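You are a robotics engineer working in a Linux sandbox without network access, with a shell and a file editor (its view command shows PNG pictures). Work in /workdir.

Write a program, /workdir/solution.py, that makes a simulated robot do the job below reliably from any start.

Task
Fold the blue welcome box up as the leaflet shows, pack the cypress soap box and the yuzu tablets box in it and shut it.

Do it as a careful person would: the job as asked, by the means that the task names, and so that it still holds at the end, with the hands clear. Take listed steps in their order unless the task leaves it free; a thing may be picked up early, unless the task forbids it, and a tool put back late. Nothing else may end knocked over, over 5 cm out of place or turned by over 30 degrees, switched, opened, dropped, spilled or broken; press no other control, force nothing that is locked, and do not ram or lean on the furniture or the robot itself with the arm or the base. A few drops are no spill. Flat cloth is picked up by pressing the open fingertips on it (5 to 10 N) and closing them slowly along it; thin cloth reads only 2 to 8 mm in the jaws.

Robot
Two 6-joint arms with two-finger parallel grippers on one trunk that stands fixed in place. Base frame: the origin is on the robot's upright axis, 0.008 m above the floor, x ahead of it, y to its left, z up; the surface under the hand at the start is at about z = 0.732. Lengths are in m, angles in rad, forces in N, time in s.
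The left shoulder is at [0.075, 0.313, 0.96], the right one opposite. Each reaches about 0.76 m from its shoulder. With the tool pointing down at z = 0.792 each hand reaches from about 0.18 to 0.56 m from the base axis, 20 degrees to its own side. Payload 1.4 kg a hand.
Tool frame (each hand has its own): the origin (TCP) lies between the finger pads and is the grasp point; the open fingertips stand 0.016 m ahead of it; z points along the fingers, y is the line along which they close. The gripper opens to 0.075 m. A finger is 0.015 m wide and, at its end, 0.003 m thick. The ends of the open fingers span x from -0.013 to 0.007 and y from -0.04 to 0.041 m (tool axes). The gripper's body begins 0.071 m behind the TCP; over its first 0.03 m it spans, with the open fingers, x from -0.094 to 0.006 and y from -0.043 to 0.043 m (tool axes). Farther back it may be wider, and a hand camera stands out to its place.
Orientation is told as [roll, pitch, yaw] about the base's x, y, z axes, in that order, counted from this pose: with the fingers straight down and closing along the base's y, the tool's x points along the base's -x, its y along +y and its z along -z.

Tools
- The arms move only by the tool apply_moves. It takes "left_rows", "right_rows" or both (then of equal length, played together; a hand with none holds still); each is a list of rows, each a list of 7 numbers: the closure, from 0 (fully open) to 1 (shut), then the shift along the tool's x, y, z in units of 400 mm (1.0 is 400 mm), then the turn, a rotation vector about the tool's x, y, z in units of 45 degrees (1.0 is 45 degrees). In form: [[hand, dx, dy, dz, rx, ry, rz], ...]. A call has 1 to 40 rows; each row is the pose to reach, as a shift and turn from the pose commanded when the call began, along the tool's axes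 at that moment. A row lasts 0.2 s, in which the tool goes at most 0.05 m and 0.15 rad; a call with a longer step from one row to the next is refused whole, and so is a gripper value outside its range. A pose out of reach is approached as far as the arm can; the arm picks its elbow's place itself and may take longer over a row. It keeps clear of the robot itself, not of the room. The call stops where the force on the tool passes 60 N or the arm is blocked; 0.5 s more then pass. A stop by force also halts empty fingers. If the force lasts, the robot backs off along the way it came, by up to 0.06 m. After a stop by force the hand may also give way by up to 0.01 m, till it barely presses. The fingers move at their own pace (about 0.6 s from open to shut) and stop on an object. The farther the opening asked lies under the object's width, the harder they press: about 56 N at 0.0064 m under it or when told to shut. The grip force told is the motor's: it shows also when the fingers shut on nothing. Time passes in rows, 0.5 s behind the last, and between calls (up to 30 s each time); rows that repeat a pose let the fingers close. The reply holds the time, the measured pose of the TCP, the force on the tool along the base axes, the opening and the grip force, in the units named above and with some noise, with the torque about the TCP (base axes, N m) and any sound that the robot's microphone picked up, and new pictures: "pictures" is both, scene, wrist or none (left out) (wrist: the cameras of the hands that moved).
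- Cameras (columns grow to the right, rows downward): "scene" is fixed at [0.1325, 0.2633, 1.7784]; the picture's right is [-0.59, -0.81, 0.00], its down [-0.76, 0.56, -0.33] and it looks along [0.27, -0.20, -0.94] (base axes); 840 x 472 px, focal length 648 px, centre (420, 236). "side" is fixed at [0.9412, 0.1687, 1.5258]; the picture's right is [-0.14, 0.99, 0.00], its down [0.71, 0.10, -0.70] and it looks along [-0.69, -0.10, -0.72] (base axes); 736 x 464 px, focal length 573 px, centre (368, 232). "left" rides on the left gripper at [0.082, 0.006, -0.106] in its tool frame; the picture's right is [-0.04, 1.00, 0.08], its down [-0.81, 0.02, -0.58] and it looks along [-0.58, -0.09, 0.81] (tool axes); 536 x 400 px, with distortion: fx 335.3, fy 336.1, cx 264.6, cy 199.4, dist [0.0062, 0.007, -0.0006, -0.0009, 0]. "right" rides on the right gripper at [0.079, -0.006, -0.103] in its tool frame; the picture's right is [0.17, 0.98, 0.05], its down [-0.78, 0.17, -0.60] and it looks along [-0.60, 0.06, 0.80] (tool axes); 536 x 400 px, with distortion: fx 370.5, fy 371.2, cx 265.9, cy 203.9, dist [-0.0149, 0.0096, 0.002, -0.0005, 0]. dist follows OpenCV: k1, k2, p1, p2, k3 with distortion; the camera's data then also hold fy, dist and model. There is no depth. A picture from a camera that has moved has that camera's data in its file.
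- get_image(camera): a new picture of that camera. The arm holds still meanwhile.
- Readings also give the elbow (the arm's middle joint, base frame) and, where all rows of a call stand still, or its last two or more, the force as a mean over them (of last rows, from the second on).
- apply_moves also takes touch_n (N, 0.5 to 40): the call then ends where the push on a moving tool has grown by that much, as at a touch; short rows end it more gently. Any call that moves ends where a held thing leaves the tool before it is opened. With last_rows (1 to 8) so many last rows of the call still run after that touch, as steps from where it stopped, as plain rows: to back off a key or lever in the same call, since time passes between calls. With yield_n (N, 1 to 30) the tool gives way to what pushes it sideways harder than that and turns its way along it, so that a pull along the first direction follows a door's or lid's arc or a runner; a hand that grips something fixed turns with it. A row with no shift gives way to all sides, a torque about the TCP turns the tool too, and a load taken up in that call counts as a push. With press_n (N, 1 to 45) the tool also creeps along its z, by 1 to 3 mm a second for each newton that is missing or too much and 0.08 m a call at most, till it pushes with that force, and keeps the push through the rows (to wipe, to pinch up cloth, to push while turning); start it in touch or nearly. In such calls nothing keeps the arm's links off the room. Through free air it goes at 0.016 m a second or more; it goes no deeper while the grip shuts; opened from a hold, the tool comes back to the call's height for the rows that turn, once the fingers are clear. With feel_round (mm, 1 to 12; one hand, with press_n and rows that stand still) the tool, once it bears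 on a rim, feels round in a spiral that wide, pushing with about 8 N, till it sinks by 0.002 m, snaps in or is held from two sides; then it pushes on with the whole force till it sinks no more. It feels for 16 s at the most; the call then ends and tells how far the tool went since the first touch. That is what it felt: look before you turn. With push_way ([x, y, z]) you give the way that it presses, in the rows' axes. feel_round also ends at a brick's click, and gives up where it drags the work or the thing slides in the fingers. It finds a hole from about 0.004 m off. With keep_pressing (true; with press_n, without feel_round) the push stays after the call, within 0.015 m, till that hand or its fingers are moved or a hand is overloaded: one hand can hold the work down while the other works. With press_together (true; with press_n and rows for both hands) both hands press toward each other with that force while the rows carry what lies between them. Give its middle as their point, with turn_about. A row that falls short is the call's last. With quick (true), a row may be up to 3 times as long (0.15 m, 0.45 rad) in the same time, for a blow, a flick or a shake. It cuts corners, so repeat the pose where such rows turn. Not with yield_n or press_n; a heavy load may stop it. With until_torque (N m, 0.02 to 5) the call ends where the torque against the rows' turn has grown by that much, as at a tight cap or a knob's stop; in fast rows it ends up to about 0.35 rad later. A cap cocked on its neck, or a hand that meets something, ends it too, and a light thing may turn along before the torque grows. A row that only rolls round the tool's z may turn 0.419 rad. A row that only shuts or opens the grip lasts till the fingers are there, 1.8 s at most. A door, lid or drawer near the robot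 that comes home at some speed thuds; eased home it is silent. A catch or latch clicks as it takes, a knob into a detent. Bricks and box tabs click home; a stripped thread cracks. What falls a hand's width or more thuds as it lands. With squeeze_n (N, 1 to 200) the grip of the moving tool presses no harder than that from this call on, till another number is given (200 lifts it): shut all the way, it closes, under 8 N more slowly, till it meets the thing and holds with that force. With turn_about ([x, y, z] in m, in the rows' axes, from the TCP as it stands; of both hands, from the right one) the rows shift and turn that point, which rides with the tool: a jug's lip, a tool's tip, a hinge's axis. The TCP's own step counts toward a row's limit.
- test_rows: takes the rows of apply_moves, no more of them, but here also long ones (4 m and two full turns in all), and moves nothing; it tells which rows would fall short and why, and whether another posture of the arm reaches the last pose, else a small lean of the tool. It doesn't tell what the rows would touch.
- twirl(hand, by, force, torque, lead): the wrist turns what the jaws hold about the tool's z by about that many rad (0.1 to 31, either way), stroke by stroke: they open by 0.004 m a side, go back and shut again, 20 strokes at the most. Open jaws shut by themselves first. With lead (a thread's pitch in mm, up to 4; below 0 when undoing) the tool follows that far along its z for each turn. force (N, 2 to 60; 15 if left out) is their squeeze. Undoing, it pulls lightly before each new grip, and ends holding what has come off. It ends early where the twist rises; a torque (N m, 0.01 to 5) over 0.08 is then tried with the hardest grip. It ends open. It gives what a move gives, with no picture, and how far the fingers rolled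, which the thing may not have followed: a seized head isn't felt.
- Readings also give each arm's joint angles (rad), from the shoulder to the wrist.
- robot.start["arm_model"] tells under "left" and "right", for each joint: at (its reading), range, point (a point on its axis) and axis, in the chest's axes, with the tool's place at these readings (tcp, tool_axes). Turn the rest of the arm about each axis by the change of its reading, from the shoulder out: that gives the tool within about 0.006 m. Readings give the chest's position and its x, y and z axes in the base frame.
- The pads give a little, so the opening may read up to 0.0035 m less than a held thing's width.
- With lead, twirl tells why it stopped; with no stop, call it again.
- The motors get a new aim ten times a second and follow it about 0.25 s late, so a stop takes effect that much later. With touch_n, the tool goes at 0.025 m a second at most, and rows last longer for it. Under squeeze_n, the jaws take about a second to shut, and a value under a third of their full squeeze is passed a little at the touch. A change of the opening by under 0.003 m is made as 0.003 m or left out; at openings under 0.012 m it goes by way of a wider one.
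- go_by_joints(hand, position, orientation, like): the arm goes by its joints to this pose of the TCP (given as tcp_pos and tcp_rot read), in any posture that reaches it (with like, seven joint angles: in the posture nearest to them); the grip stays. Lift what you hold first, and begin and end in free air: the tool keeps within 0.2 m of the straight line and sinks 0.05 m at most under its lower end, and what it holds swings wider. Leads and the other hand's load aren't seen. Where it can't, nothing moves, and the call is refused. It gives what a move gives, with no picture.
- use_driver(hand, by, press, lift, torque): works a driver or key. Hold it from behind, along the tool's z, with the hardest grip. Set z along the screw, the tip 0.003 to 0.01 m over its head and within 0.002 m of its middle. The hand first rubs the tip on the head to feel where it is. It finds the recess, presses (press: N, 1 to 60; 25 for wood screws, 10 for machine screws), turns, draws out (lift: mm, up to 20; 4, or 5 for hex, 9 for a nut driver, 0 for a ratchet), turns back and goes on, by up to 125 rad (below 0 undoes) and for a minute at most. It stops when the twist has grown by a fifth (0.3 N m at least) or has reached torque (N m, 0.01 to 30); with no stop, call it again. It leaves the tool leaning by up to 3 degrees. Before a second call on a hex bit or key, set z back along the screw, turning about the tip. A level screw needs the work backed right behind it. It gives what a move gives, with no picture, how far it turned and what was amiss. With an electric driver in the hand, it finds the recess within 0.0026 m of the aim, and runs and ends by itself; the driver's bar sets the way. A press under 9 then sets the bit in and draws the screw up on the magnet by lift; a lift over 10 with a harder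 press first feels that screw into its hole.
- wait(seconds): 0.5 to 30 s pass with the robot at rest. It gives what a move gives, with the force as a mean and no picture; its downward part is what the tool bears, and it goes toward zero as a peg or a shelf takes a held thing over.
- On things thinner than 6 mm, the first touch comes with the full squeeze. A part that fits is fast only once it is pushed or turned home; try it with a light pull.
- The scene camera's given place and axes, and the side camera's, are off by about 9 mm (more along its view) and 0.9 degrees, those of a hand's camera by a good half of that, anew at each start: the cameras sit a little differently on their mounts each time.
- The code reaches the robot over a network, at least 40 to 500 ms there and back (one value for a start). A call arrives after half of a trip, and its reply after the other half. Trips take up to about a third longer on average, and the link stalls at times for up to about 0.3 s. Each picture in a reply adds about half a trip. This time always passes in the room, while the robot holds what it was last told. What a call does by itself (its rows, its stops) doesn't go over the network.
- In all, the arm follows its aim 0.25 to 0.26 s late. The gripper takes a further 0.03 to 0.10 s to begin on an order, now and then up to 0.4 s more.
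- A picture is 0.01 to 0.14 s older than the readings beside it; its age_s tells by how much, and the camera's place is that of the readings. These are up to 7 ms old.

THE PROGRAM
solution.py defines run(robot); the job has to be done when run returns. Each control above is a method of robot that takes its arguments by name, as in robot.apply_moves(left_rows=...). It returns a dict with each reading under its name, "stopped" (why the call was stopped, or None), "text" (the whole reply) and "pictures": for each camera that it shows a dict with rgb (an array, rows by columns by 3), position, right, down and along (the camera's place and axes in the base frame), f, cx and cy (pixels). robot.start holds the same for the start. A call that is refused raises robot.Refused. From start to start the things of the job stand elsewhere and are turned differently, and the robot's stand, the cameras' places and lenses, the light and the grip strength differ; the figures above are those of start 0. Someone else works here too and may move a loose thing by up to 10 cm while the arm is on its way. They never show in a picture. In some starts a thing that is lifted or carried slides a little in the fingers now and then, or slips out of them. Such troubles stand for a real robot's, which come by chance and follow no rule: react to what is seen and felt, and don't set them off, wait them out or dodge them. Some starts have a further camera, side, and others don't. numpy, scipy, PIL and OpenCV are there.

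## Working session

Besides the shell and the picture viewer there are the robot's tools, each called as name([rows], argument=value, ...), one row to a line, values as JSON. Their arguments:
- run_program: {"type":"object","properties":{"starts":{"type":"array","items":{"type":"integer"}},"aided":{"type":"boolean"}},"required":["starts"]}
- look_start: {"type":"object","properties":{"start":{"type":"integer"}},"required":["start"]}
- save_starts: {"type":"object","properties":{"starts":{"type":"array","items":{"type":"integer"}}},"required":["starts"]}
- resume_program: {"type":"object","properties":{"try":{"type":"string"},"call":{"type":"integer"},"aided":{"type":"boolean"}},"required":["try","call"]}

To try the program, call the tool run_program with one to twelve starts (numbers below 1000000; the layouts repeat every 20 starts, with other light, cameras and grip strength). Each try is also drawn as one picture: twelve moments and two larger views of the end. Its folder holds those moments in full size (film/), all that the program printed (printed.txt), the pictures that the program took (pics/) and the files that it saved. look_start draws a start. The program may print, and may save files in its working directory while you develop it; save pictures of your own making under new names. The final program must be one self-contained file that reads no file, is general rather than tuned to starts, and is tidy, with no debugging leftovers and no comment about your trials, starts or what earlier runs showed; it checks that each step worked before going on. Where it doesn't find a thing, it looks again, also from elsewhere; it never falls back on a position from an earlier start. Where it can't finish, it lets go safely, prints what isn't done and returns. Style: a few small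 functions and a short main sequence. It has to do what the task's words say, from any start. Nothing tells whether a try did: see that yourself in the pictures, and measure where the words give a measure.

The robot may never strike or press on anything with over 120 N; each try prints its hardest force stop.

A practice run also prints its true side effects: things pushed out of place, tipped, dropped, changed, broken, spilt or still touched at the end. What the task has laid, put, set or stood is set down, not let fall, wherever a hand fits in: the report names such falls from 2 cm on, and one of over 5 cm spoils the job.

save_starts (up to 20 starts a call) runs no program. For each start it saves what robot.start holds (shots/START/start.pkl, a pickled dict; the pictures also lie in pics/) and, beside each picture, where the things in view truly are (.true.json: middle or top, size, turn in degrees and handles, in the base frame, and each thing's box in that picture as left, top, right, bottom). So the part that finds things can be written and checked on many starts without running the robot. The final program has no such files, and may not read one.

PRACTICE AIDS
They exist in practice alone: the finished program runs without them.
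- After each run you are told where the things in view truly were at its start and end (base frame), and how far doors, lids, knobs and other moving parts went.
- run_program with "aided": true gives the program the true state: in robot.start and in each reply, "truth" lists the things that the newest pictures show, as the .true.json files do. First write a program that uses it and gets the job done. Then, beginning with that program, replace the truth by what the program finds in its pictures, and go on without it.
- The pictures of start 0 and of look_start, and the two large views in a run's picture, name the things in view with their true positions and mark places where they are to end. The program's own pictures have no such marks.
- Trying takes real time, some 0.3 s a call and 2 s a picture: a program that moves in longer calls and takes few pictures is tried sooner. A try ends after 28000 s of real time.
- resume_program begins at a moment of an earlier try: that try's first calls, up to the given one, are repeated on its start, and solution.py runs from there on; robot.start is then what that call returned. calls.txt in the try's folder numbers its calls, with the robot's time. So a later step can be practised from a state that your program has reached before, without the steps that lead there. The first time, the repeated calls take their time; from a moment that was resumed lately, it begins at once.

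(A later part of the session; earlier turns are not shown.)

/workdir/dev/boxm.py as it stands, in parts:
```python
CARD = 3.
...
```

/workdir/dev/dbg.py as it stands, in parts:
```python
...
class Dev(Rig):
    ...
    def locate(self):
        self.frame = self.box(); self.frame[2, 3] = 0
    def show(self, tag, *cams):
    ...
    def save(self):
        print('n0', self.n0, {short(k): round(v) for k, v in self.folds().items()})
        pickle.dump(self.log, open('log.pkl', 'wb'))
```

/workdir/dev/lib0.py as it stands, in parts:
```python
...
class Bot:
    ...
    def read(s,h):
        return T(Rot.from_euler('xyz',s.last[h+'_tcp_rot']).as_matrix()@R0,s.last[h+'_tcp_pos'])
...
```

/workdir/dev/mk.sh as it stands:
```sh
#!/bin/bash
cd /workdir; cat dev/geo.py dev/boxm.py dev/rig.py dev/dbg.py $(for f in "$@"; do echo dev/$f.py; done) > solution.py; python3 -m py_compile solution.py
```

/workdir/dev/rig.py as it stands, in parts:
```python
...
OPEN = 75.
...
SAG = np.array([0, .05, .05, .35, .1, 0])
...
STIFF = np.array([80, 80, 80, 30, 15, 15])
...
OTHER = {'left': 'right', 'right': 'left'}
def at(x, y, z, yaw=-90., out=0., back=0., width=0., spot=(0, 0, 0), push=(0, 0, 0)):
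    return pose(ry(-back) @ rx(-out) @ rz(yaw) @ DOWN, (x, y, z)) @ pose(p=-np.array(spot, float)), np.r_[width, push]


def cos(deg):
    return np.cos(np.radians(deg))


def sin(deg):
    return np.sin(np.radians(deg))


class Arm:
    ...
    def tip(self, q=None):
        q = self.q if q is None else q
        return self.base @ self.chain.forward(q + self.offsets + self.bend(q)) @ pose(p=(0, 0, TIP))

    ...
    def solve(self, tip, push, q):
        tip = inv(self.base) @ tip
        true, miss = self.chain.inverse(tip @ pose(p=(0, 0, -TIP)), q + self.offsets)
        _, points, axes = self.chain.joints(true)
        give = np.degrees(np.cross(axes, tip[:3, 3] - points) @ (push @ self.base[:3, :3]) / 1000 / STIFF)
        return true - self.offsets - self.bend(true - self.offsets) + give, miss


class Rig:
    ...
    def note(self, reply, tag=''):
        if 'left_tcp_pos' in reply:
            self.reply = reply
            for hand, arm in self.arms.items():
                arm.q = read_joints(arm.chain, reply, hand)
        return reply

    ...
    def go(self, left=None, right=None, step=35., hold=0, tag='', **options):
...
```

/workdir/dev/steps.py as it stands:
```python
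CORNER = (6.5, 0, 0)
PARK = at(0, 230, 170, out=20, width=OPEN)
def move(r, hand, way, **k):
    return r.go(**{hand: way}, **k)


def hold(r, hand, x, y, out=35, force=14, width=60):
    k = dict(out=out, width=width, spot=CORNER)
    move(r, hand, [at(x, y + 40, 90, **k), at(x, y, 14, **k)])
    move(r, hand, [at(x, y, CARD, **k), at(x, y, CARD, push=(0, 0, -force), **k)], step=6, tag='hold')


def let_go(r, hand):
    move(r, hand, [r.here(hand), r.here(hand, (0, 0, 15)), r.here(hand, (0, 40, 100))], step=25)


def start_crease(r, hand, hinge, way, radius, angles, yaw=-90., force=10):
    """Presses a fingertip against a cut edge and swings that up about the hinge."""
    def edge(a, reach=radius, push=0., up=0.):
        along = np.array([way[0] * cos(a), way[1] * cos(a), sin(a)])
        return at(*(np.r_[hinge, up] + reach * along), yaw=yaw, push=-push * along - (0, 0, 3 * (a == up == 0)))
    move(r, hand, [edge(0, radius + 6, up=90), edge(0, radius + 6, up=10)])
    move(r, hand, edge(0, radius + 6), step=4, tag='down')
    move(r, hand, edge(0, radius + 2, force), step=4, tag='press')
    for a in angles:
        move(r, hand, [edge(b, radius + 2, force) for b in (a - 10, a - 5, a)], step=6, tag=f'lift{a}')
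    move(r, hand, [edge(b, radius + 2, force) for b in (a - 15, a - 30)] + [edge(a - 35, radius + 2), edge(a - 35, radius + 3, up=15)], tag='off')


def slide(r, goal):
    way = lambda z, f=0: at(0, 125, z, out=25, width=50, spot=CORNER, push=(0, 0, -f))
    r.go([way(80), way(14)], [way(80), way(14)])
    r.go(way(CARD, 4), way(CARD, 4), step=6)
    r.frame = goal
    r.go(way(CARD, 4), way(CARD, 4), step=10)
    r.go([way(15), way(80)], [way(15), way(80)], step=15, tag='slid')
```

run_program(starts=[9], aided=true)

```text
start 9: the program ran to its end; ended at 48 s after 23 calls; force stops 0; side effects: none; picture: runs/017_start9/film.png
truly, at the start (base frame, m): blue welcome box middle [0.345, 0.054, 0.749], turned -93.0 degrees; cypress soap box middle [0.515, -0.247, 0.757], turned 140.0 degrees; blue welcome box inside top [0.349, 0.054, 0.751], turned -93.0 degrees; yuzu tablets box middle [0.573, 0.34, 0.756], turned 129.0 degrees; blue welcome box left inner wall middle [0.356, 0.24, 0.749], turned to -0.0 degrees (shut 90.0, open 0.0); blue welcome box right inner wall middle [0.334, -0.132, 0.749], turned to -0.0 degrees (shut 90.0, open 0.0); blue welcome box left wall top middle [0.354, 0.208, 0.749], turned to -0.0 degrees (shut 90.0, open 0.0); blue welcome box right wall top middle [0.336, -0.101, 0.749], turned to -0.0 degrees (shut 90.0, open 0.0); blue welcome box left front ear middle [0.273, 0.171, 0.749], turned to -0.0 degrees (shut 90.0, open 0.0); blue welcome box left outer wall middle [0.352, 0.176, 0.749], turned to -0.0 degrees (shut 90.0, open 0.0); blue welcome box right outer wall middle [0.338, -0.068, 0.749], turned to -0.0 degrees (shut 90.0, open 0.0); blue welcome box right front ear middle [0.26, -0.054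, 0.749], turned to -0.0 degrees (shut 90.0, open 0.0); blue welcome box right back ear middle [0.418, -0.063, 0.749], turned to 0.0 degrees (shut 90.0, open 0.0); blue welcome box left back ear middle [0.431, 0.161, 0.749], turned to 0.0 degrees (shut 90.0, open 0.0)
truly, at the end (base frame, m): blue welcome box middle [0.359, 0.01, 0.749], turned -91.0 degrees; cypress soap box middle [0.515, -0.247, 0.757], turned 140.0 degrees; blue welcome box inside top [0.363, 0.01, 0.751], turned -91.0 degrees; yuzu tablets box middle [0.573, 0.34, 0.756], turned 129.0 degrees; blue welcome box right inner wall middle [0.356, -0.176, 0.749], turned to 0.0 degrees (shut 90.0, open 0.0); blue welcome box left inner wall middle [0.361, 0.196, 0.749], turned to 0.0 degrees (shut 90.0, open 0.0); blue welcome box right wall top middle [0.356, -0.145, 0.749], turned to 0.2 degrees (shut 90.0, open 0.0); blue welcome box left wall top middle [0.361, 0.165, 0.749], turned to 0.1 degrees (shut 90.0, open 0.0); blue welcome box right outer wall middle [0.357, -0.112, 0.749], turned to -0.0 degrees (shut 90.0, open 0.0); blue welcome box left outer wall middle [0.36, 0.133, 0.749], turned to -0.0 degrees (shut 90.0, open 0.0); blue welcome box right front ear middle [0.279, -0.101, 0.758], turned to 0.0 degrees (shut 90.0, open 0.0); blue welcome box left front ear middle [0.283, 0.124, 0.758], turned to 1.2 degrees (shut 90.0, open 0.0); blue welcome box right back ear middle [0.435, -0.103, 0.758], turned to -0.0 degrees (shut 90.0, open 0.0); blue welcome box left back ear middle [0.438, 0.121, 0.758], turned to 0.4 degrees (shut 90.0, open 0.0); blue welcome box left lid wing middle [0.515, 0.111, 0.783], turned to 0.0 degrees (shut 90.0, open 0.0); blue welcome box right lid wing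 middle [0.511, -0.095, 0.783], turned to -0.0 degrees (shut 90.0, open 0.0)
truly, parts that move: blue welcome box left inner wall turns from 90 (shut) to 0 (open) degrees: -0 at the start, -0 to -0 on the way, 0 at the end; blue welcome box right inner wall turns from 90 (shut) to 0 (open) degrees: -0 at the start, -0 to -0 on the way, 0 at the end; blue welcome box left wall top turns from 90 (shut) to 0 (open) degrees: -0 at the start, -0 to 0.1 on the way, 0.1 at the end; blue welcome box right wall top turns from 90 (shut) to 0 (open) degrees: -0 at the start, -0 to 0.2 on the way, 0.2 at the end; blue welcome box left front ear turns from 90 (shut) to 0 (open) degrees: -0 at the start, -0 to 1.7 on the way, 1.2 at the end; blue welcome box left outer wall turns from 90 (shut) to 0 (open) degrees: -0 at the start, -0 to 1.8 on the way, -0 at the end; blue welcome box right outer wall turns from 90 (shut) to 0 (open) degrees: -0 at the start, -0 to 0.2 on the way, -0 at the end; blue welcome box right front ear turns from 90 (shut) to 0 (open) degrees: -0 at the start, -0 to -0 on the way, 0 at the end
#2 park:  || l -2,231,169 e-2,1,-1 r -1,231,168 e-1,1,-2
#4 down:  || l 68,104,-8 e-6,0,-9
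#5 shut:  || l 67,103,-6 e-4,-1,-8 w72
#6 tilt15: back=22 lbe=7 || l 61,103,0 e-9,-1,-12 w71
#7 tilt25: back=36 || l 58,105,6 e-9,1,-12 w68
#8 tilt35: back=47 | box 1,0,2,-1,1| l 58,104,10 e-6,0,-13 w61
#9 tilt45: back=49 lfe=2 lo=2 | box -7,2,3,-2,2| l 59,98,14 e-1,-6,-12 w51
#10 off: lbe=0 lo=-0 | box -18,3,0,-2,0| l 0,230,169 e0,0,-1
#12 down: back=21 || r -80,51,-6 e-4,6,-8
#13 shut:  || r -78,51,-6 e-5,6,-8 w71
#14 tilt15: front=22 || r -74,48,7 e-2,3,-5 w69
#15 tilt25: front=35 || r -71,48,13 e-1,3,-5 w67
#16 tilt35: front=46 || r -69,49,17 e-3,4,-6 w61
  out of reach tilt45 right 29 [ 48.  84.  43.  77.  65. -56.]
#17 tilt45:  | box 23,23,0,-1,0| r -51,23,13 e11,-22,-13 w54
#18 off: front=19 | box 20,-10,17,-4,19| r 5,231,168 e5,1,-2
#22 slid: back=18 | box -1,10,0,-1,0| l -2,121,79 e-2,1,-3 r -1,118,79 e-1,-1,-4
n0 0 {'front': 19, 'back': 18, 'lid': 0, 'tuck': 0, 'lfe': 1, 'lbe': 0, 'lo': 0, 'lt': 0, 'li': 0, 'lw': 0, 'rfe': 0, 'rbe': 0, 'ro': 0, 'rt': 0, 'ri': 0, 'rw': 0}
```

```bash
cd /workdir
python3 - <<'E'
s=open('dev/rig.py').read()
s=s.replace("give = np.degrees(np.cross(axes, tip[:3, 3] - points) @ (push @ self.base[:3, :3]) / 1000 / STIFF)","give = np.cross(axes, tip[:3, 3] - points) @ (push @ self.base[:3, :3]) / 1000 * (np.degrees(1 / STIFF) + SAG)")
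open('dev/rig.py','w').write(s)
s=open('dev/steps.py').read()
i=s.index("def start_crease"); j=s.index("def slide")
s=s[:i]+'''def pry(r, hand, x, y, way, top=35):
    def p(tilt, z, width, force=0, shut=False):
        m, effort = at(x, y, z, back=way * tilt, width=width, spot=(0, -way * width / 2, 0), push=(0, 0, -force))
        return m, effort * (.4 if shut else 1, 1, 1, 1)
    move(r, hand, [p(-2.3, 90, OPEN), p(-2.3, 12, OPEN)], squeeze_n=22)
    move(r, hand, [p(-2.3, CARD, OPEN), p(-2.3, CARD, OPEN, 32)], step=4)
    move(r, hand, p(-2.3, CARD, 71, 32, True), hold=3, tag='shut')
    move(r, hand, [p(t, CARD, 71 - t * t / 200, 32, True) for t in np.linspace(5, top, 7)], tag='tilt')
    move(r, hand, [p(15, CARD, 69, 20, True), p(15, CARD, OPEN, 8), p(15, CARD, OPEN, 2), p(15, CARD, OPEN), p(15, 20, OPEN), p(0, 110, OPEN), PARK], tag='off')


def fold_back(r, hand, tops):
    def p(a):
        r = np.interp(a, (20, 90, 130, 170), (146, 143, 122, 118))
        return at(51.5 + r * cos(a), 93, r * sin(a) - np.interp(a, (20, 90, 130), (25, 25, 0)), out=20, back=np.interp(a, (20, 60), (8, 0)))
    hold(r, OTHER[hand], 0, 165, 30, width=70)
    r.locate()
    move(r, hand, [at(170, 170, 130, out=20, back=8), at(200, 110, 80, out=20, back=8), at(200, 93, 25, out=20, back=8)], tag='behind')
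    was = 20
    for top in tops:
        move(r, hand, [p(a) for a in np.arange(top, was - 1, -8)[::-1]], tag=f'push{top}'); was = top
    move(r, hand, [p(a) for a in np.arange(top, 65, -10)], tag='back')
    move(r, hand, [at(120, 200, 140, out=20), PARK], tag='off')


def fold_front(r, hand, tops):
    def p(a):
        r = np.interp(a, (20, 90, 130), (58, 58, 45))
        return at(-51.5 - r * cos(a), 25, r * sin(a) - np.interp(a, (20, 90, 130), (15, 15, 0)), back=12, push=(4 * sin(a), 0, min(0, 4 * cos(a))))
    r.locate()
    move(r, hand, [at(-110, 100, 120, back=12), at(-118, 25, 50, back=12), at(-118, 25, 5, back=12)], tag='before')
    was = 20
    for top in tops:
        move(r, hand, [p(a) for a in np.arange(top, was - 1, -10)[::-1]], tag=f'push{top}'); was = top
    move(r, hand, [p(a) for a in np.arange(top, 85, -15)] + [at(-80, 25, 45, back=12)], tag='back')
    move(r, hand, [at(-80, 60, 110, back=12), PARK], tag='off')


'''+s[j:]
open('dev/steps.py','w').write(s)
E
cat > dev/e4.py <<'E'

def run(robot):
    r=Dev(robot,'005_start9','017')
    try:
        r.show('go','scene')
        fold_back(r,'left',(45,90,130,165))
        fold_front(r,'left',(45,90,130,155))
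        let_go(r,'right')
    finally: r.save()
E
dev/mk.sh steps e4
```

```text
(no output)
```

resume_program(try="017_start9", call=23, aided=true)

```text
start 9: the program ran to its end; ended at 83 s after 18 calls; force stops 0; side effects: none; picture: runs/018_start9/film.png
truly, at the start (base frame, m): blue welcome box middle [0.345, 0.054, 0.749], turned -93.0 degrees; cypress soap box middle [0.515, -0.247, 0.757], turned 140.0 degrees; blue welcome box inside top [0.349, 0.054, 0.751], turned -93.0 degrees; yuzu tablets box middle [0.573, 0.34, 0.756], turned 129.0 degrees; blue welcome box left inner wall middle [0.356, 0.24, 0.749], turned to -0.0 degrees (shut 90.0, open 0.0); blue welcome box right inner wall middle [0.334, -0.132, 0.749], turned to -0.0 degrees (shut 90.0, open 0.0); blue welcome box left wall top middle [0.354, 0.208, 0.749], turned to -0.0 degrees (shut 90.0, open 0.0); blue welcome box right wall top middle [0.336, -0.101, 0.749], turned to -0.0 degrees (shut 90.0, open 0.0); blue welcome box left front ear middle [0.273, 0.171, 0.749], turned to -0.0 degrees (shut 90.0, open 0.0); blue welcome box left outer wall middle [0.352, 0.176, 0.749], turned to -0.0 degrees (shut 90.0, open 0.0); blue welcome box right outer wall middle [0.338, -0.068, 0.749], turned to -0.0 degrees (shut 90.0, open 0.0); blue welcome box right front ear middle [0.26, -0.054, 0.749], turned to -0.0 degrees (shut 90.0, open 0.0); blue welcome box right back ear middle [0.418, -0.063, 0.749], turned to 0.0 degrees (shut 90.0, open 0.0); blue welcome box left back ear middle [0.431, 0.161, 0.749], turned to 0.0 degrees (shut 90.0, open 0.0)
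truly, at the end (base frame, m): blue welcome box middle [0.438, -0.026, 0.749], turned -114.0 degrees; cypress soap box middle [0.515, -0.247, 0.757], turned 140.0 degrees; blue welcome box inside top [0.441, -0.027, 0.751], turned -114.0 degrees; yuzu tablets box middle [0.573, 0.34, 0.756], turned 129.0 degrees; blue welcome box right inner wall middle [0.362, -0.196, 0.749], turned to 0.3 degrees (shut 90.0, open 0.0); blue welcome box right wall top middle [0.375, -0.168, 0.749], turned to -0.3 degrees (shut 90.0, open 0.0); blue welcome box right outer wall middle [0.388, -0.138, 0.749], turned to 0.0 degrees (shut 90.0, open 0.0); blue welcome box right back ear middle [0.463, -0.16, 0.759], turned to -0.0 degrees (shut 90.0, open 0.0); blue welcome box right front ear middle [0.321, -0.097, 0.758], turned to 0.0 degrees (shut 90.0, open 0.0); blue welcome box right lid wing middle [0.536, -0.182, 0.786], turned to -0.0 degrees (shut 90.0, open 0.0); blue welcome box left front ear middle [0.412, 0.108, 0.758], turned to 1.2 degrees (shut 90.0, open 0.0); blue welcome box back wall middle [0.51, -0.058, 0.759], turned to 20.0 degrees (shut 90.0, open 0.0); blue welcome box front wall middle [0.365, 0.006, 0.758], turned to 18.4 degrees (shut 90.0, open 0.0); blue welcome box left inner wall middle [0.513, 0.145, 0.749], turned to 0.0 degrees (shut 90.0, open 0.0); blue welcome box lid middle [0.578, -0.088, 0.786], turned to -0.3 degrees (shut 90.0, open 0.0); blue welcome box left wall top middle [0.5, 0.116, 0.749], turned to 0.1 degrees (shut 90.0, open 0.0)
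truly, parts that move: blue welcome box left inner wall turns from 90 (shut) to 0 (open) degrees: -0 at the start, -0 to -0 on the way, 0 at the end; blue welcome box right inner wall turns from 90 (shut) to 0 (open) degrees: -0 at the start, -0 to 0.3 on the way, 0.3 at the end; blue welcome box left wall top turns from 90 (shut) to 0 (open) degrees: -0 at the start, -0 to 0.1 on the way, 0.1 at the end; blue welcome box right wall top turns from 90 (shut) to 0 (open) degrees: -0 at the start, -0.3 to 0.2 on the way, -0.3 at the end; blue welcome box left front ear turns from 90 (shut) to 0 (open) degrees: -0 at the start, -0 to 1.7 on the way, 1.2 at the end; blue welcome box left outer wall turns from 90 (shut) to 0 (open) degrees: -0 at the start, -0 to 1.8 on the way, 0 at the end; blue welcome box right outer wall turns from 90 (shut) to 0 (open) degrees: -0 at the start, -0.2 to 0.2 on the way, 0 at the end; blue welcome box right front ear turns from 90 (shut) to 0 (open) degrees: -0 at the start, -0 to -0 on the way, 0 at the end
#1 go: front=19 back=18 || l -2,229,170 e-2,-1,0 r -2,229,167 e-2,-1,-3
#3 hold:  || r -1,162,5 e-1,2,-1
#4 behind: back=11 lid=-2 || l 203,96,30 e3,3,5 w36
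#5 push45: back=15 || l 153,93,75 e-1,0,-2 w12
#6 push90:  || l 51,94,119 e0,1,1
#7 push130:  || l -26,95,92 e1,2,-2
#8 push165:  || l -61,92,32 e2,-1,2
#9 back:  || l 88,91,117 e0,-2,4
#10 off:  || l 2,229,171 e2,-1,1
  ! 11 before left hand : row 9 (row 9: the arm would meet the robot's body; short by 0.006 m and 0.0 rad)
#11 before:  || l -117,28,55 e0,0,0 w42
#12 push45: front=25 | box 2,0,0,-1,0| l -91,26,25 e2,1,-1 w18
#13 push90: front=52 | box 24,-3,0,-7,0| l -56,33,44 e-5,8,1 w4
#14 push130: front=37 back=16 | box 49,-13,0,-16,0| l -35,38,34 e-12,13,-1 w6
  ! 15 push155 stopped in row 3 (left hand): the held thing left the tool; the commanded pose is now the measured one
#15 push155: front=12 | box 67,-23,0,-23,0| l -24,41,16 e0,0,0
#16 back: front=18 back=20 | box 80,-35,0,-23,0| l -79,23,40 e1,-2,-5
#17 off:  | box 80,-35,0,-23,0| l 0,230,165 e0,0,-5
n0 23 {'front': 18, 'back': 20, 'lid': 0, 'tuck': 0, 'lfe': 1, 'lbe': 0, 'lo': 0, 'lt': 0, 'li': 0, 'lw': -1, 'rfe': 0, 'rbe': 0, 'ro': 0, 'rt': 0, 'ri': 0, 'rw': 0}
```

```bash
cd /workdir
python3 - <<'E'
s=open('dev/steps.py').read()
s=s.replace("hold(r, OTHER[hand], 0, 165, 30, width=70)","hold(r, OTHER[hand], 0, 152, 35, 30, OPEN)")
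s=s.replace("at(200, 93, 25, out=20, back=8)], tag='behind')","at(200, 93, 25, out=20, back=8)], tag='behind', squeeze_n=200)")
i=s.index("def fold_front"); j=s.index("def slide")
s=s[:i]+'''def fold_front(r, hand, tops):
    k = dict(out=25, spot=CORNER)
    def p(a):
        r = np.interp(a, (20, 90, 130), (58, 58, 45))
        return at(-51.5 - r * cos(a), 25, r * sin(a) - np.interp(a, (20, 90, 130), (15, 15, 0)), push=(3 * sin(a), 0, min(0, 4 * cos(a))), **k)
    def h(a):
        return at(0, 152, CARD, out=35, width=OPEN, spot=CORNER, push=(-4 * sin(a), 0, -30))
    r.locate()
    move(r, hand, [at(-110, 100, 120, **k), at(-116, 25, 50, **k), at(-116, 25, 5, **k)], tag='before')
    was = 20
    for top in tops:
        A = np.arange(top, was - 1, -10)[::-1]; was = top
        r.go(**{hand: [p(a) for a in A], OTHER[hand]: [h(a) for a in A]}, tag=f'push{top}')
    r.go(**{hand: [p(a) for a in np.arange(top, 85, -15)] + [at(-80, 25, 45, **k)], OTHER[hand]: h(0)}, tag='back')
    move(r, hand, [at(-80, 60, 110, **k), PARK], tag='off')


'''+s[j:]
open('dev/steps.py','w').write(s)
E
dev/mk.sh steps e4
```

```text
(no output)
```

resume_program(try="017_start9", call=23, aided=true)

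```text
start 9: the program ran to its end; ended at 83 s after 18 calls; force stops 0; side effects: none; picture: runs/019_start9/film.png
truly, at the start (base frame, m): blue welcome box middle [0.345, 0.054, 0.749], turned -93.0 degrees; cypress soap box middle [0.515, -0.247, 0.757], turned 140.0 degrees; blue welcome box inside top [0.349, 0.054, 0.751], turned -93.0 degrees; yuzu tablets box middle [0.573, 0.34, 0.756], turned 129.0 degrees; blue welcome box left inner wall middle [0.356, 0.24, 0.749], turned to -0.0 degrees (shut 90.0, open 0.0); blue welcome box right inner wall middle [0.334, -0.132, 0.749], turned to -0.0 degrees (shut 90.0, open 0.0); blue welcome box left wall top middle [0.354, 0.208, 0.749], turned to -0.0 degrees (shut 90.0, open 0.0); blue welcome box right wall top middle [0.336, -0.101, 0.749], turned to -0.0 degrees (shut 90.0, open 0.0); blue welcome box left front ear middle [0.273, 0.171, 0.749], turned to -0.0 degrees (shut 90.0, open 0.0); blue welcome box left outer wall middle [0.352, 0.176, 0.749], turned to -0.0 degrees (shut 90.0, open 0.0); blue welcome box right outer wall middle [0.338, -0.068, 0.749], turned to -0.0 degrees (shut 90.0, open 0.0); blue welcome box right front ear middle [0.26, -0.054, 0.749], turned to -0.0 degrees (shut 90.0, open 0.0); blue welcome box right back ear middle [0.418, -0.063, 0.749], turned to 0.0 degrees (shut 90.0, open 0.0); blue welcome box left back ear middle [0.431, 0.161, 0.749], turned to 0.0 degrees (shut 90.0, open 0.0)
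truly, at the end (base frame, m): blue welcome box middle [0.392, 0.011, 0.749], turned -101.0 degrees; cypress soap box middle [0.515, -0.247, 0.757], turned 140.0 degrees; blue welcome box inside top [0.396, 0.011, 0.751], turned -101.0 degrees; yuzu tablets box middle [0.573, 0.34, 0.756], turned 129.0 degrees; blue welcome box right inner wall middle [0.356, -0.171, 0.749], turned to 0.4 degrees (shut 90.0, open 0.0); blue welcome box right wall top middle [0.362, -0.14, 0.749], turned to -0.4 degrees (shut 90.0, open 0.0); blue welcome box right outer wall middle [0.368, -0.109, 0.749], turned to 0.0 degrees (shut 90.0, open 0.0); blue welcome box right lid wing middle [0.476, -0.111, 0.831], turned to 0.3 degrees (shut 90.0, open 0.0); blue welcome box right back ear middle [0.443, -0.113, 0.764], turned to 0.2 degrees (shut 90.0, open 0.0); blue welcome box right front ear middle [0.295, -0.084, 0.76], turned to 0.0 degrees (shut 90.0, open 0.0); blue welcome box left inner wall middle [0.429, 0.194, 0.749], turned to 0.0 degrees (shut 90.0, open 0.0); blue welcome box left front ear middle [0.34, 0.137, 0.761], turned to 1.1 degrees (shut 90.0, open 0.0); blue welcome box left wall top middle [0.423, 0.163, 0.749], turned to 0.1 degrees (shut 90.0, open 0.0); blue welcome box left outer wall middle [0.417, 0.131, 0.749], turned to 0.1 degrees (shut 90.0, open 0.0); blue welcome box lid middle [0.496, -0.009, 0.831], turned to 49.5 degrees (shut 90.0, open 0.0); blue welcome box left lid wing middle [0.507, 0.091, 0.832], turned to 26.4 degrees (shut 90.0, open 0.0)
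truly, parts that move: blue welcome box left inner wall turns from 90 (shut) to 0 (open) degrees: -0 at the start, -0 to -0 on the way, 0 at the end; blue welcome box right inner wall turns from 90 (shut) to 0 (open) degrees: -0 at the start, -0 to 0.4 on the way, 0.4 at the end; blue welcome box left wall top turns from 90 (shut) to 0 (open) degrees: -0 at the start, -0 to 0.1 on the way, 0.1 at the end; blue welcome box right wall top turns from 90 (shut) to 0 (open) degrees: -0 at the start, -0.4 to 0.8 on the way, -0.4 at the end; blue welcome box left front ear turns from 90 (shut) to 0 (open) degrees: -0 at the start, -0 to 1.2 on the way, 1.1 at the end; blue welcome box left outer wall turns from 90 (shut) to 0 (open) degrees: -0 at the start, -0 to 0.1 on the way, 0.1 at the end; blue welcome box right outer wall turns from 90 (shut) to 0 (open) degrees: -0 at the start, -0.3 to -0 on the way, 0 at the end; blue welcome box right front ear turns from 90 (shut) to 0 (open) degrees: -0 at the start, -0 to -0 on the way, 0 at the end
#1 go: front=19 back=18 || l -2,229,170 e-2,-1,0 r -2,229,167 e-2,-1,-3
#3 hold:  || r -8,152,-1 e-8,5,-8
#4 behind:  || l 203,93,31 e3,0,6
#5 push45: back=36 lid=4 || l 173,93,82 e19,0,4
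#6 push90: back=72 lid=6 tuck=-8 lw=4 || l 91,93,134 e39,0,16
#7 push130: back=88 lid=4 tuck=-14 lw=9 rw=-16 || l 51,91,138 e78,-2,44
#8 push165: lw=31 rw=5 || l -44,97,32 e19,4,1
#9 back: back=34 lid=52 tuck=-18 rw=0 || l 87,92,115 e-2,-1,1
#10 off: lid=50 lw=26 || l -1,228,169 e-1,-2,-1
#11 before:  || l -116,18,11 e0,-1,3
#12 push45: front=30 | box 3,1,2,-1,1| l -100,22,26 e-7,3,-3 r -10,149,-1 e-10,2,-8
#13 push90: front=53 | box 12,3,0,-4,0| l -73,30,40 e-22,11,-5 r -9,147,-1 e-9,0,-8
#14 push130: front=37 | box 29,4,0,-8,0| l -66,37,29 e-43,18,-8 r -4,147,-1 e-4,1,-8
#15 push155: front=16 | box 39,1,0,-10,0| l -64,42,10 e-54,22,-12 r -1,147,-1 e-1,0,-8
#16 back: front=24 | box 40,1,0,-11,0| l -80,19,48 e0,0,0 r 1,147,1 e1,0,-6
#17 off:  | box 39,1,0,-11,0| l 0,230,173 e0,0,3
n0 23 {'front': 24, 'back': 33, 'lid': 50, 'tuck': -18, 'lfe': 1, 'lbe': 0, 'lo': 0, 'lt': 0, 'li': 0, 'lw': 26, 'rfe': 0, 'rbe': 0, 'ro': 0, 'rt': 0, 'ri': 0, 'rw': 0}
```

```bash
cd /workdir && python3 - <<'E'
import pickle
L=pickle.load(open('runs/019_start9/log.pkl','rb'))
for i in(5,6,7,12,13,14): print(L[i]['tag'],L[i]['left_wrist_force'],L[i]['right_wrist_force'])
E
python3 dev/view.py 019 6 ofs .7 "(10,0,130)"
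```

```text
push45 [3.7, 0.1, -0.3] [-0.6, -3.0, 28.5]
push90 [10.6, -2.8, 2.5] [-0.4, -1.9, 29.7]
push130 [5.4, 7.3, 14.6] [0.1, -1.6, 28.3]
push45 [-3.0, -0.9, -2.6] [1.2, -2.2, 29.5]
push90 [-11.2, 4.1, 0.7] [-0.1, -2.3, 28.5]
push130 [-9.2, 4.0, 2.2] [-2.0, -1.7, 28.2]
```

View /workdir/v/m.png

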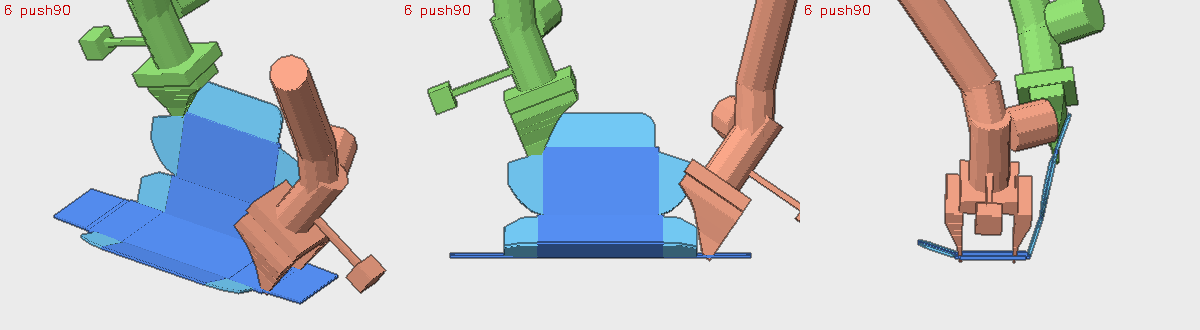

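```bash
cd /workdir && python3 - <<'E'
s=open('dev/steps.py').read()
i=s.index("def fold_back"); j=s.index("def slide")
s=s[:i]+'''def fold_back(r, hand, tops):
    def p(a, f=1.5):
        r = np.interp(a, (20, 90, 130, 170), (146, 145, 132, 130))
        return at(51.5 + r * cos(a), 98, r * sin(a) - np.interp(a, (20, 90, 130), (15, 15, 0)), out=50, push=(-f * sin(a), 0, f * cos(a)))
    hold(r, OTHER[hand], 0, 170, 40, 30, OPEN)
    r.locate()
    move(r, hand, [at(170, 170, 130, out=50), at(202, 105, 80, out=50), at(202, 98, 30, out=50)], tag='behind', squeeze_n=200)
    was = 20
    for top in tops:
        move(r, hand, [p(a) for a in np.arange(top, was - 1, -8)[::-1]], tag=f'push{top}'); was = top
    move(r, hand, [p(a, 0) for a in np.arange(top, 65, -10)], tag='back')
    move(r, hand, [at(120, 200, 140, out=50), PARK], tag='off')


def fold_front(r, hand, tops):
    k = dict(out=25, spot=CORNER)
    def p(a, f=4):
        r = np.interp(a, (20, 90, 130), (58, 58, 48))
        return at(-51.5 - r * cos(a), 25, r * sin(a) - np.interp(a, (20, 40, 90, 130), (15, 8, 8, 0)), push=(f * sin(max(a, 90)), 0, min(0, f * cos(a))), **k)
    def h(a, f=4):
        return at(0, 170, CARD, out=40, width=OPEN, spot=CORNER, push=(-f * sin(max(a, 90)), 0, -30))
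    r.locate()
    move(r, hand, [at(-110, 100, 120, **k), at(-116, 25, 50, **k), at(-116, 25, 3, **k)], tag='before')
    was = 20
    for top in tops:
        A = np.arange(top, was - 1, -10)[::-1]; was = top
        r.go(**{hand: [p(a) for a in A], OTHER[hand]: [h(a) for a in A]}, tag=f'push{top}')
    r.go(**{hand: [p(a, 0) for a in np.arange(top, 85, -15)] + [at(-80, 25, 45, **k)], OTHER[hand]: h(0, 0)}, tag='back')
    move(r, hand, [at(-80, 60, 110, **k), PARK], tag='off')


'''+s[j:]
open('dev/steps.py','w').write(s)
E
dev/mk.sh steps e4
```

```text
(no output)
```

resume_program(try="017_start9", call=23, aided=true)

```text
start 9: the program ran to its end; ended at 83 s after 18 calls; force stops 0; side effects: none; picture: runs/020_start9/film.png
truly, at the start (base frame, m): blue welcome box middle [0.345, 0.054, 0.749], turned -93.0 degrees; cypress soap box middle [0.515, -0.247, 0.757], turned 140.0 degrees; blue welcome box inside top [0.349, 0.054, 0.751], turned -93.0 degrees; yuzu tablets box middle [0.573, 0.34, 0.756], turned 129.0 degrees; blue welcome box left inner wall middle [0.356, 0.24, 0.749], turned to -0.0 degrees (shut 90.0, open 0.0); blue welcome box right inner wall middle [0.334, -0.132, 0.749], turned to -0.0 degrees (shut 90.0, open 0.0); blue welcome box left wall top middle [0.354, 0.208, 0.749], turned to -0.0 degrees (shut 90.0, open 0.0); blue welcome box right wall top middle [0.336, -0.101, 0.749], turned to -0.0 degrees (shut 90.0, open 0.0); blue welcome box left front ear middle [0.273, 0.171, 0.749], turned to -0.0 degrees (shut 90.0, open 0.0); blue welcome box left outer wall middle [0.352, 0.176, 0.749], turned to -0.0 degrees (shut 90.0, open 0.0); blue welcome box right outer wall middle [0.338, -0.068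, 0.749], turned to -0.0 degrees (shut 90.0, open 0.0); blue welcome box right front ear middle [0.26, -0.054, 0.749], turned to -0.0 degrees (shut 90.0, open 0.0); blue welcome box right back ear middle [0.418, -0.063, 0.749], turned to 0.0 degrees (shut 90.0, open 0.0); blue welcome box left back ear middle [0.431, 0.161, 0.749], turned to 0.0 degrees (shut 90.0, open 0.0)
truly, at the end (base frame, m): blue welcome box middle [0.363, 0.012, 0.749], turned -92.0 degrees; cypress soap box middle [0.515, -0.247, 0.757], turned 140.0 degrees; blue welcome box inside top [0.367, 0.012, 0.751], turned -92.0 degrees; yuzu tablets box middle [0.573, 0.34, 0.756], turned 129.0 degrees; blue welcome box right inner wall middle [0.357, -0.174, 0.749], turned to 0.4 degrees (shut 90.0, open 0.0); blue welcome box right wall top middle [0.358, -0.143, 0.749], turned to -0.4 degrees (shut 90.0, open 0.0); blue welcome box right lid wing middle [0.433, -0.093, 0.854], turned to -0.0 degrees (shut 90.0, open 0.0); blue welcome box right outer wall middle [0.359, -0.11, 0.749], turned to 0.0 degrees (shut 90.0, open 0.0); blue welcome box right front ear middle [0.298, -0.098, 0.775], turned to -1.4 degrees (shut 90.0, open 0.0); blue welcome box right back ear middle [0.421, -0.102, 0.775], turned to -1.2 degrees (shut 90.0, open 0.0); blue welcome box left lid wing middle [0.439, 0.113, 0.854], turned to 1.5 degrees (shut 90.0, open 0.0); blue welcome box left inner wall middle [0.369, 0.198, 0.749], turned to 0.0 degrees (shut 90.0, open 0.0); blue welcome box left wall top middle [0.368, 0.167, 0.749], turned to 0.1 degrees (shut 90.0, open 0.0); blue welcome box left front ear middle [0.306, 0.126, 0.775], turned to -1.4 degrees (shut 90.0, open 0.0); blue welcome box left back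 ear middle [0.428, 0.122, 0.775], turned to -1.2 degrees (shut 90.0, open 0.0); blue welcome box left outer wall middle [0.367, 0.134, 0.749], turned to 0.0 degrees (shut 90.0, open 0.0)
truly, parts that move: blue welcome box left inner wall turns from 90 (shut) to 0 (open) degrees: -0 at the start, -0 to -0 on the way, 0 at the end; blue welcome box right inner wall turns from 90 (shut) to 0 (open) degrees: -0 at the start, -0 to 1.4 on the way, 0.4 at the end; blue welcome box left wall top turns from 90 (shut) to 0 (open) degrees: -0 at the start, -0 to 0.1 on the way, 0.1 at the end; blue welcome box right wall top turns from 90 (shut) to 0 (open) degrees: -0 at the start, -0.5 to 1.1 on the way, -0.4 at the end; blue welcome box left front ear turns from 90 (shut) to 0 (open) degrees: -0 at the start, -1.4 to 1.2 on the way, -1.4 at the end; blue welcome box left outer wall turns from 90 (shut) to 0 (open) degrees: -0 at the start, -0 to 0.1 on the way, 0 at the end; blue welcome box right outer wall turns from 90 (shut) to 0 (open) degrees: -0 at the start, -0 to 0.1 on the way, 0 at the end; blue welcome box right front ear turns from 90 (shut) to 0 (open) degrees: -0 at the start, -1.4 to -0 on the way, -1.4 at the end
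#1 go: front=19 back=18 || l -2,229,170 e-2,-1,0 r -2,229,167 e-2,-1,-3
#3 hold:  || r -8,169,0 e-8,3,-7
#4 behind:  || l 204,98,35 e2,0,5
#5 push45: back=39 lid=4 lw=2 || l 163,97,91 e9,-1,3
#6 push90: back=81 lid=9 lw=4 || l 62,97,137 e10,-1,7
#7 push130: lw=6 || l -31,97,100 e2,-1,-1
#8 push165: lbe=-2 lw=12 rbe=-2 || l -55,95,46 e19,-3,12
#9 back: back=71 lid=17 lw=2 || l 87,96,126 e-2,-2,1
#10 off:  || l 3,229,172 e3,-1,2
#11 before:  || l -115,18,6 e1,-1,0
#12 push45: front=37 | box 4,1,7,-1,2| l -96,21,32 e-3,2,-3 r -11,167,0 e-11,2,-7
#13 push90: front=78 | box 6,1,4,-2,2| l -59,22,53 e-8,3,0 r -10,166,0 e-10,1,-7
#14 push130: front=112 | box 7,1,0,-2,0| l -30,23,41 e-9,4,1 r -10,167,0 e-10,2,-8
#15 push155: front=137 | box 7,1,0,-2,0| l -17,22,29 e-9,3,6 r -9,167,0 e-9,2,-7
#16 back: front=70 | box 6,1,0,-2,0| l -78,19,47 e2,0,-1 r -7,167,0 e-7,2,-7
#17 off:  | box 6,1,0,-2,0| l -2,229,172 e-2,-1,2
n0 23 {'front': 70, 'back': 71, 'lid': 17, 'tuck': 0, 'lfe': -1, 'lbe': -1, 'lo': 0, 'lt': 0, 'li': 0, 'lw': 2, 'rfe': -1, 'rbe': -1, 'ro': 0, 'rt': 0, 'ri': 0, 'rw': 0}
```

```bash
cd /workdir
cat > dev/e4.py <<'E'

def press_wall(r, hand, way, y, out, forces):
    k = dict(out=out, spot=CORNER)
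    def p(a, f=4.):
        return at(way * (51.5 + 50 * cos(a) + 3 * sin(a)), y, 50 * sin(a) + 1.5 - 3 * cos(a), push=(-way * min(f * sin(a), 4), 0, min(0, f * cos(a))), **k)
    r.locate()
    if way < 0: move(r, hand, [at(-85, y + 40, 120, **k), at(-85, y, 46, **k)])
    else: move(r, hand, [at(150, 200, 120, **k), at(175, 150, 40, **k), at(175, y, 40, **k), at(130, y, 48, **k)], tag='behind')
    move(r, hand, [p(a) for a in (90, 105, 120, 135)], tag='135')
    for a, f in forces:
        move(r, hand, p(a, f), tag=f'{a},{f}'); r.show('', 'side', 'scene')
    move(r, hand, [p(a, 0) for a in (150, 130, 110, 90)] + [at(-80 if way < 0 else 130, y, 48, **k)], tag='back')
    move(r, hand, [at(-80 if way < 0 else 130, y + 120, 130, **k), PARK])
def run(robot):
    r=Dev(robot,'005_start9','020')
    try:
        r.show('go','scene')
        press_wall(r,'left',1,55,50,((150,8),(158,16)))
        press_wall(r,'left',-1,25,25,((150,8),(155,14),(158,20)))
    finally: r.save()
E
dev/mk.sh steps e4; tail -3 runs/020_start9/calls.txt | cut -c1-100
```

```text
39 77.2 s apply_moves
40 79.6 s apply_moves
41 82.5 s apply_moves
```

resume_program(try="020_start9", call=40, aided=true)

```text
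start 9: the program ran to its end; ended at 105 s after 24 calls; force stops 0; side effects: welcome box right inner is still touched; picture: runs/021_start9/film.png
truly, at the start (base frame, m): blue welcome box middle [0.345, 0.054, 0.749], turned -93.0 degrees; cypress soap box middle [0.515, -0.247, 0.757], turned 140.0 degrees; blue welcome box inside top [0.349, 0.054, 0.751], turned -93.0 degrees; yuzu tablets box middle [0.573, 0.34, 0.756], turned 129.0 degrees; blue welcome box left inner wall middle [0.356, 0.24, 0.749], turned to -0.0 degrees (shut 90.0, open 0.0); blue welcome box right inner wall middle [0.334, -0.132, 0.749], turned to -0.0 degrees (shut 90.0, open 0.0); blue welcome box left wall top middle [0.354, 0.208, 0.749], turned to -0.0 degrees (shut 90.0, open 0.0); blue welcome box right wall top middle [0.336, -0.101, 0.749], turned to -0.0 degrees (shut 90.0, open 0.0); blue welcome box left front ear middle [0.273, 0.171, 0.749], turned to -0.0 degrees (shut 90.0, open 0.0); blue welcome box left outer wall middle [0.352, 0.176, 0.749], turned to -0.0 degrees (shut 90.0, open 0.0); blue welcome box right outer wall middle [0.338, -0.068, 0.749], turned to -0.0 degrees (shut 90.0, open 0.0); blue welcome box right front ear middle [0.26, -0.054, 0.749], turned to -0.0 degrees (shut 90.0, open 0.0); blue welcome box right back ear middle [0.418, -0.063, 0.749], turned to 0.0 degrees (shut 90.0, open 0.0); blue welcome box left back ear middle [0.431, 0.161, 0.749], turned to 0.0 degrees (shut 90.0, open 0.0)
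truly, at the end (base frame, m): blue welcome box middle [0.363, 0.012, 0.749], turned -92.0 degrees; cypress soap box middle [0.515, -0.247, 0.757], turned 140.0 degrees; blue welcome box inside top [0.367, 0.012, 0.751], turned -92.0 degrees; yuzu tablets box middle [0.573, 0.34, 0.756], turned 129.0 degrees; blue welcome box right inner wall middle [0.357, -0.174, 0.749], turned to 0.4 degrees (shut 90.0, open 0.0); blue welcome box right wall top middle [0.358, -0.143, 0.749], turned to -0.4 degrees (shut 90.0, open 0.0); blue welcome box right outer wall middle [0.359, -0.111, 0.749], turned to 0.0 degrees (shut 90.0, open 0.0); blue welcome box right front ear middle [0.303, -0.099, 0.776], turned to -0.6 degrees (shut 90.0, open 0.0); blue welcome box right back ear middle [0.417, -0.103, 0.776], turned to -0.9 degrees (shut 90.0, open 0.0); blue welcome box right lid wing middle [0.419, -0.093, 0.856], turned to -0.0 degrees (shut 90.0, open 0.0); blue welcome box left lid wing middle [0.426, 0.113, 0.856], turned to 1.3 degrees (shut 90.0, open 0.0); blue welcome box front wall middle [0.307, 0.014, 0.778], turned to 81.5 degrees (shut 90.0, open 0.0); blue welcome box back wall middle [0.421, 0.01, 0.778], turned to 77.7 degrees (shut 90.0, open 0.0); blue welcome box left inner wall middle [0.369, 0.198, 0.749], turned to 0.0 degrees (shut 90.0, open 0.0); blue welcome box left wall top middle [0.368, 0.167, 0.749], turned to 0.1 degrees (shut 90.0, open 0.0); blue welcome box left front ear middle [0.311, 0.126, 0.776], turned to -0.6 degrees (shut 90.0, open 0.0)
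truly, parts that move: blue welcome box left inner wall turns from 90 (shut) to 0 (open) degrees: -0 at the start, -0 to -0 on the way, 0 at the end; blue welcome box right inner wall turns from 90 (shut) to 0 (open) degrees: -0 at the start, -0 to 1.4 on the way, 0.4 at the end; blue welcome box left wall top turns from 90 (shut) to 0 (open) degrees: -0 at the start, -0 to 0.1 on the way, 0.1 at the end; blue welcome box right wall top turns from 90 (shut) to 0 (open) degrees: -0 at the start, -0.5 to 1.1 on the way, -0.4 at the end; blue welcome box left front ear turns from 90 (shut) to 0 (open) degrees: -0 at the start, -9.9 to 1.2 on the way, -0.6 at the end; blue welcome box left outer wall turns from 90 (shut) to 0 (open) degrees: -0 at the start, -0 to 0.1 on the way, 0 at the end; blue welcome box right outer wall turns from 90 (shut) to 0 (open) degrees: -0 at the start, -0 to 0.1 on the way, 0 at the end; blue welcome box right front ear turns from 90 (shut) to 0 (open) degrees: -0 at the start, -9.9 to -0 on the way, -0.6 at the end
#1 go: front=70 back=71 lid=17 | box 6,1,0,-2,0| l -2,229,172 e-2,-1,2 r -7,167,0 e-7,2,-7
#2 behind:  || l 131,50,53 e1,-1,0
#3 135: back=134 | box -2,1,0,1,0| l 18,49,40 e0,-2,-4
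#4 150,8: back=137 lbe=-2 rbe=-2 | box -2,1,0,1,0| l 16,48,34 e6,-3,0
#6 :  | box -2,1,0,1,0| l 16,48,34 e6,-3,0
#7 158,16: back=139 lbe=-5 rbe=-5 | box -2,1,0,1,0| l 16,48,29 e9,-3,1
#9 :  | box -2,1,0,1,0| l 16,48,29 e9,-3,1
#10 back: back=79 lbe=-1 rbe=-1 | box -2,1,0,1,0| l 129,54,56 e-1,3,3
#13 135: front=130 || l -20,21,43 e-1,2,2
#14 150,8: front=138 lfe=-3 rfe=-3 || l -13,22,37 e-4,3,5
#16 :  || l -13,22,37 e-4,3,5
#17 155,14: front=140 lfe=-5 rfe=-5 || l -13,22,34 e-5,2,6
#19 :  || l -13,22,34 e-5,2,6
#20 158,20: front=142 lfe=-9 rfe=-9 || l -12,22,32 e-6,3,6
#22 :  || l -12,22,32 e-6,3,6
#23 back: front=82 lfe=-1 rfe=-1 || l -81,20,50 e-1,1,0
n0 40 {'front': 82, 'back': 78, 'lid': 17, 'tuck': 0, 'lfe': -1, 'lbe': -1, 'lo': 0, 'lt': 0, 'li': 0, 'lw': 1, 'rfe': -1, 'rbe': -1, 'ro': 0, 'rt': 0, 'ri': 0, 'rw': 0}
```

```bash
cd /workdir && python3 - <<'E'
s=open('dev/e4.py').read()
i=s.index("    move(r, hand, [p(a) for a in (90, 105"); j=s.index("    move(r, hand, [at(-80 if")
s=s[:i]+'''    for a, f, t in forces:
        move(r, hand, [p(b) for b in (90, 105, 120)] + [p(a, f)], tag=f'{a},{f},{t}')
        if t: r.note(r.robot.wait(seconds=t))
        move(r, hand, [p(a, 0) for a in (130, 110, 90)] + [at(-80 if way < 0 else 130, y, 48, **k)], tag='back')
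'''+s[j:]
s=s.replace("((150,8),(158,16))","((135,4,0),(135,4,0),(135,4,5),(135,4,25))").replace("((150,8),(155,14),(158,20))","((125,4,30),(150,20,0),(150,30,0))")
open('dev/e4.py','w').write(s)
E
dev/mk.sh steps e4
```

```text
(no output)
```

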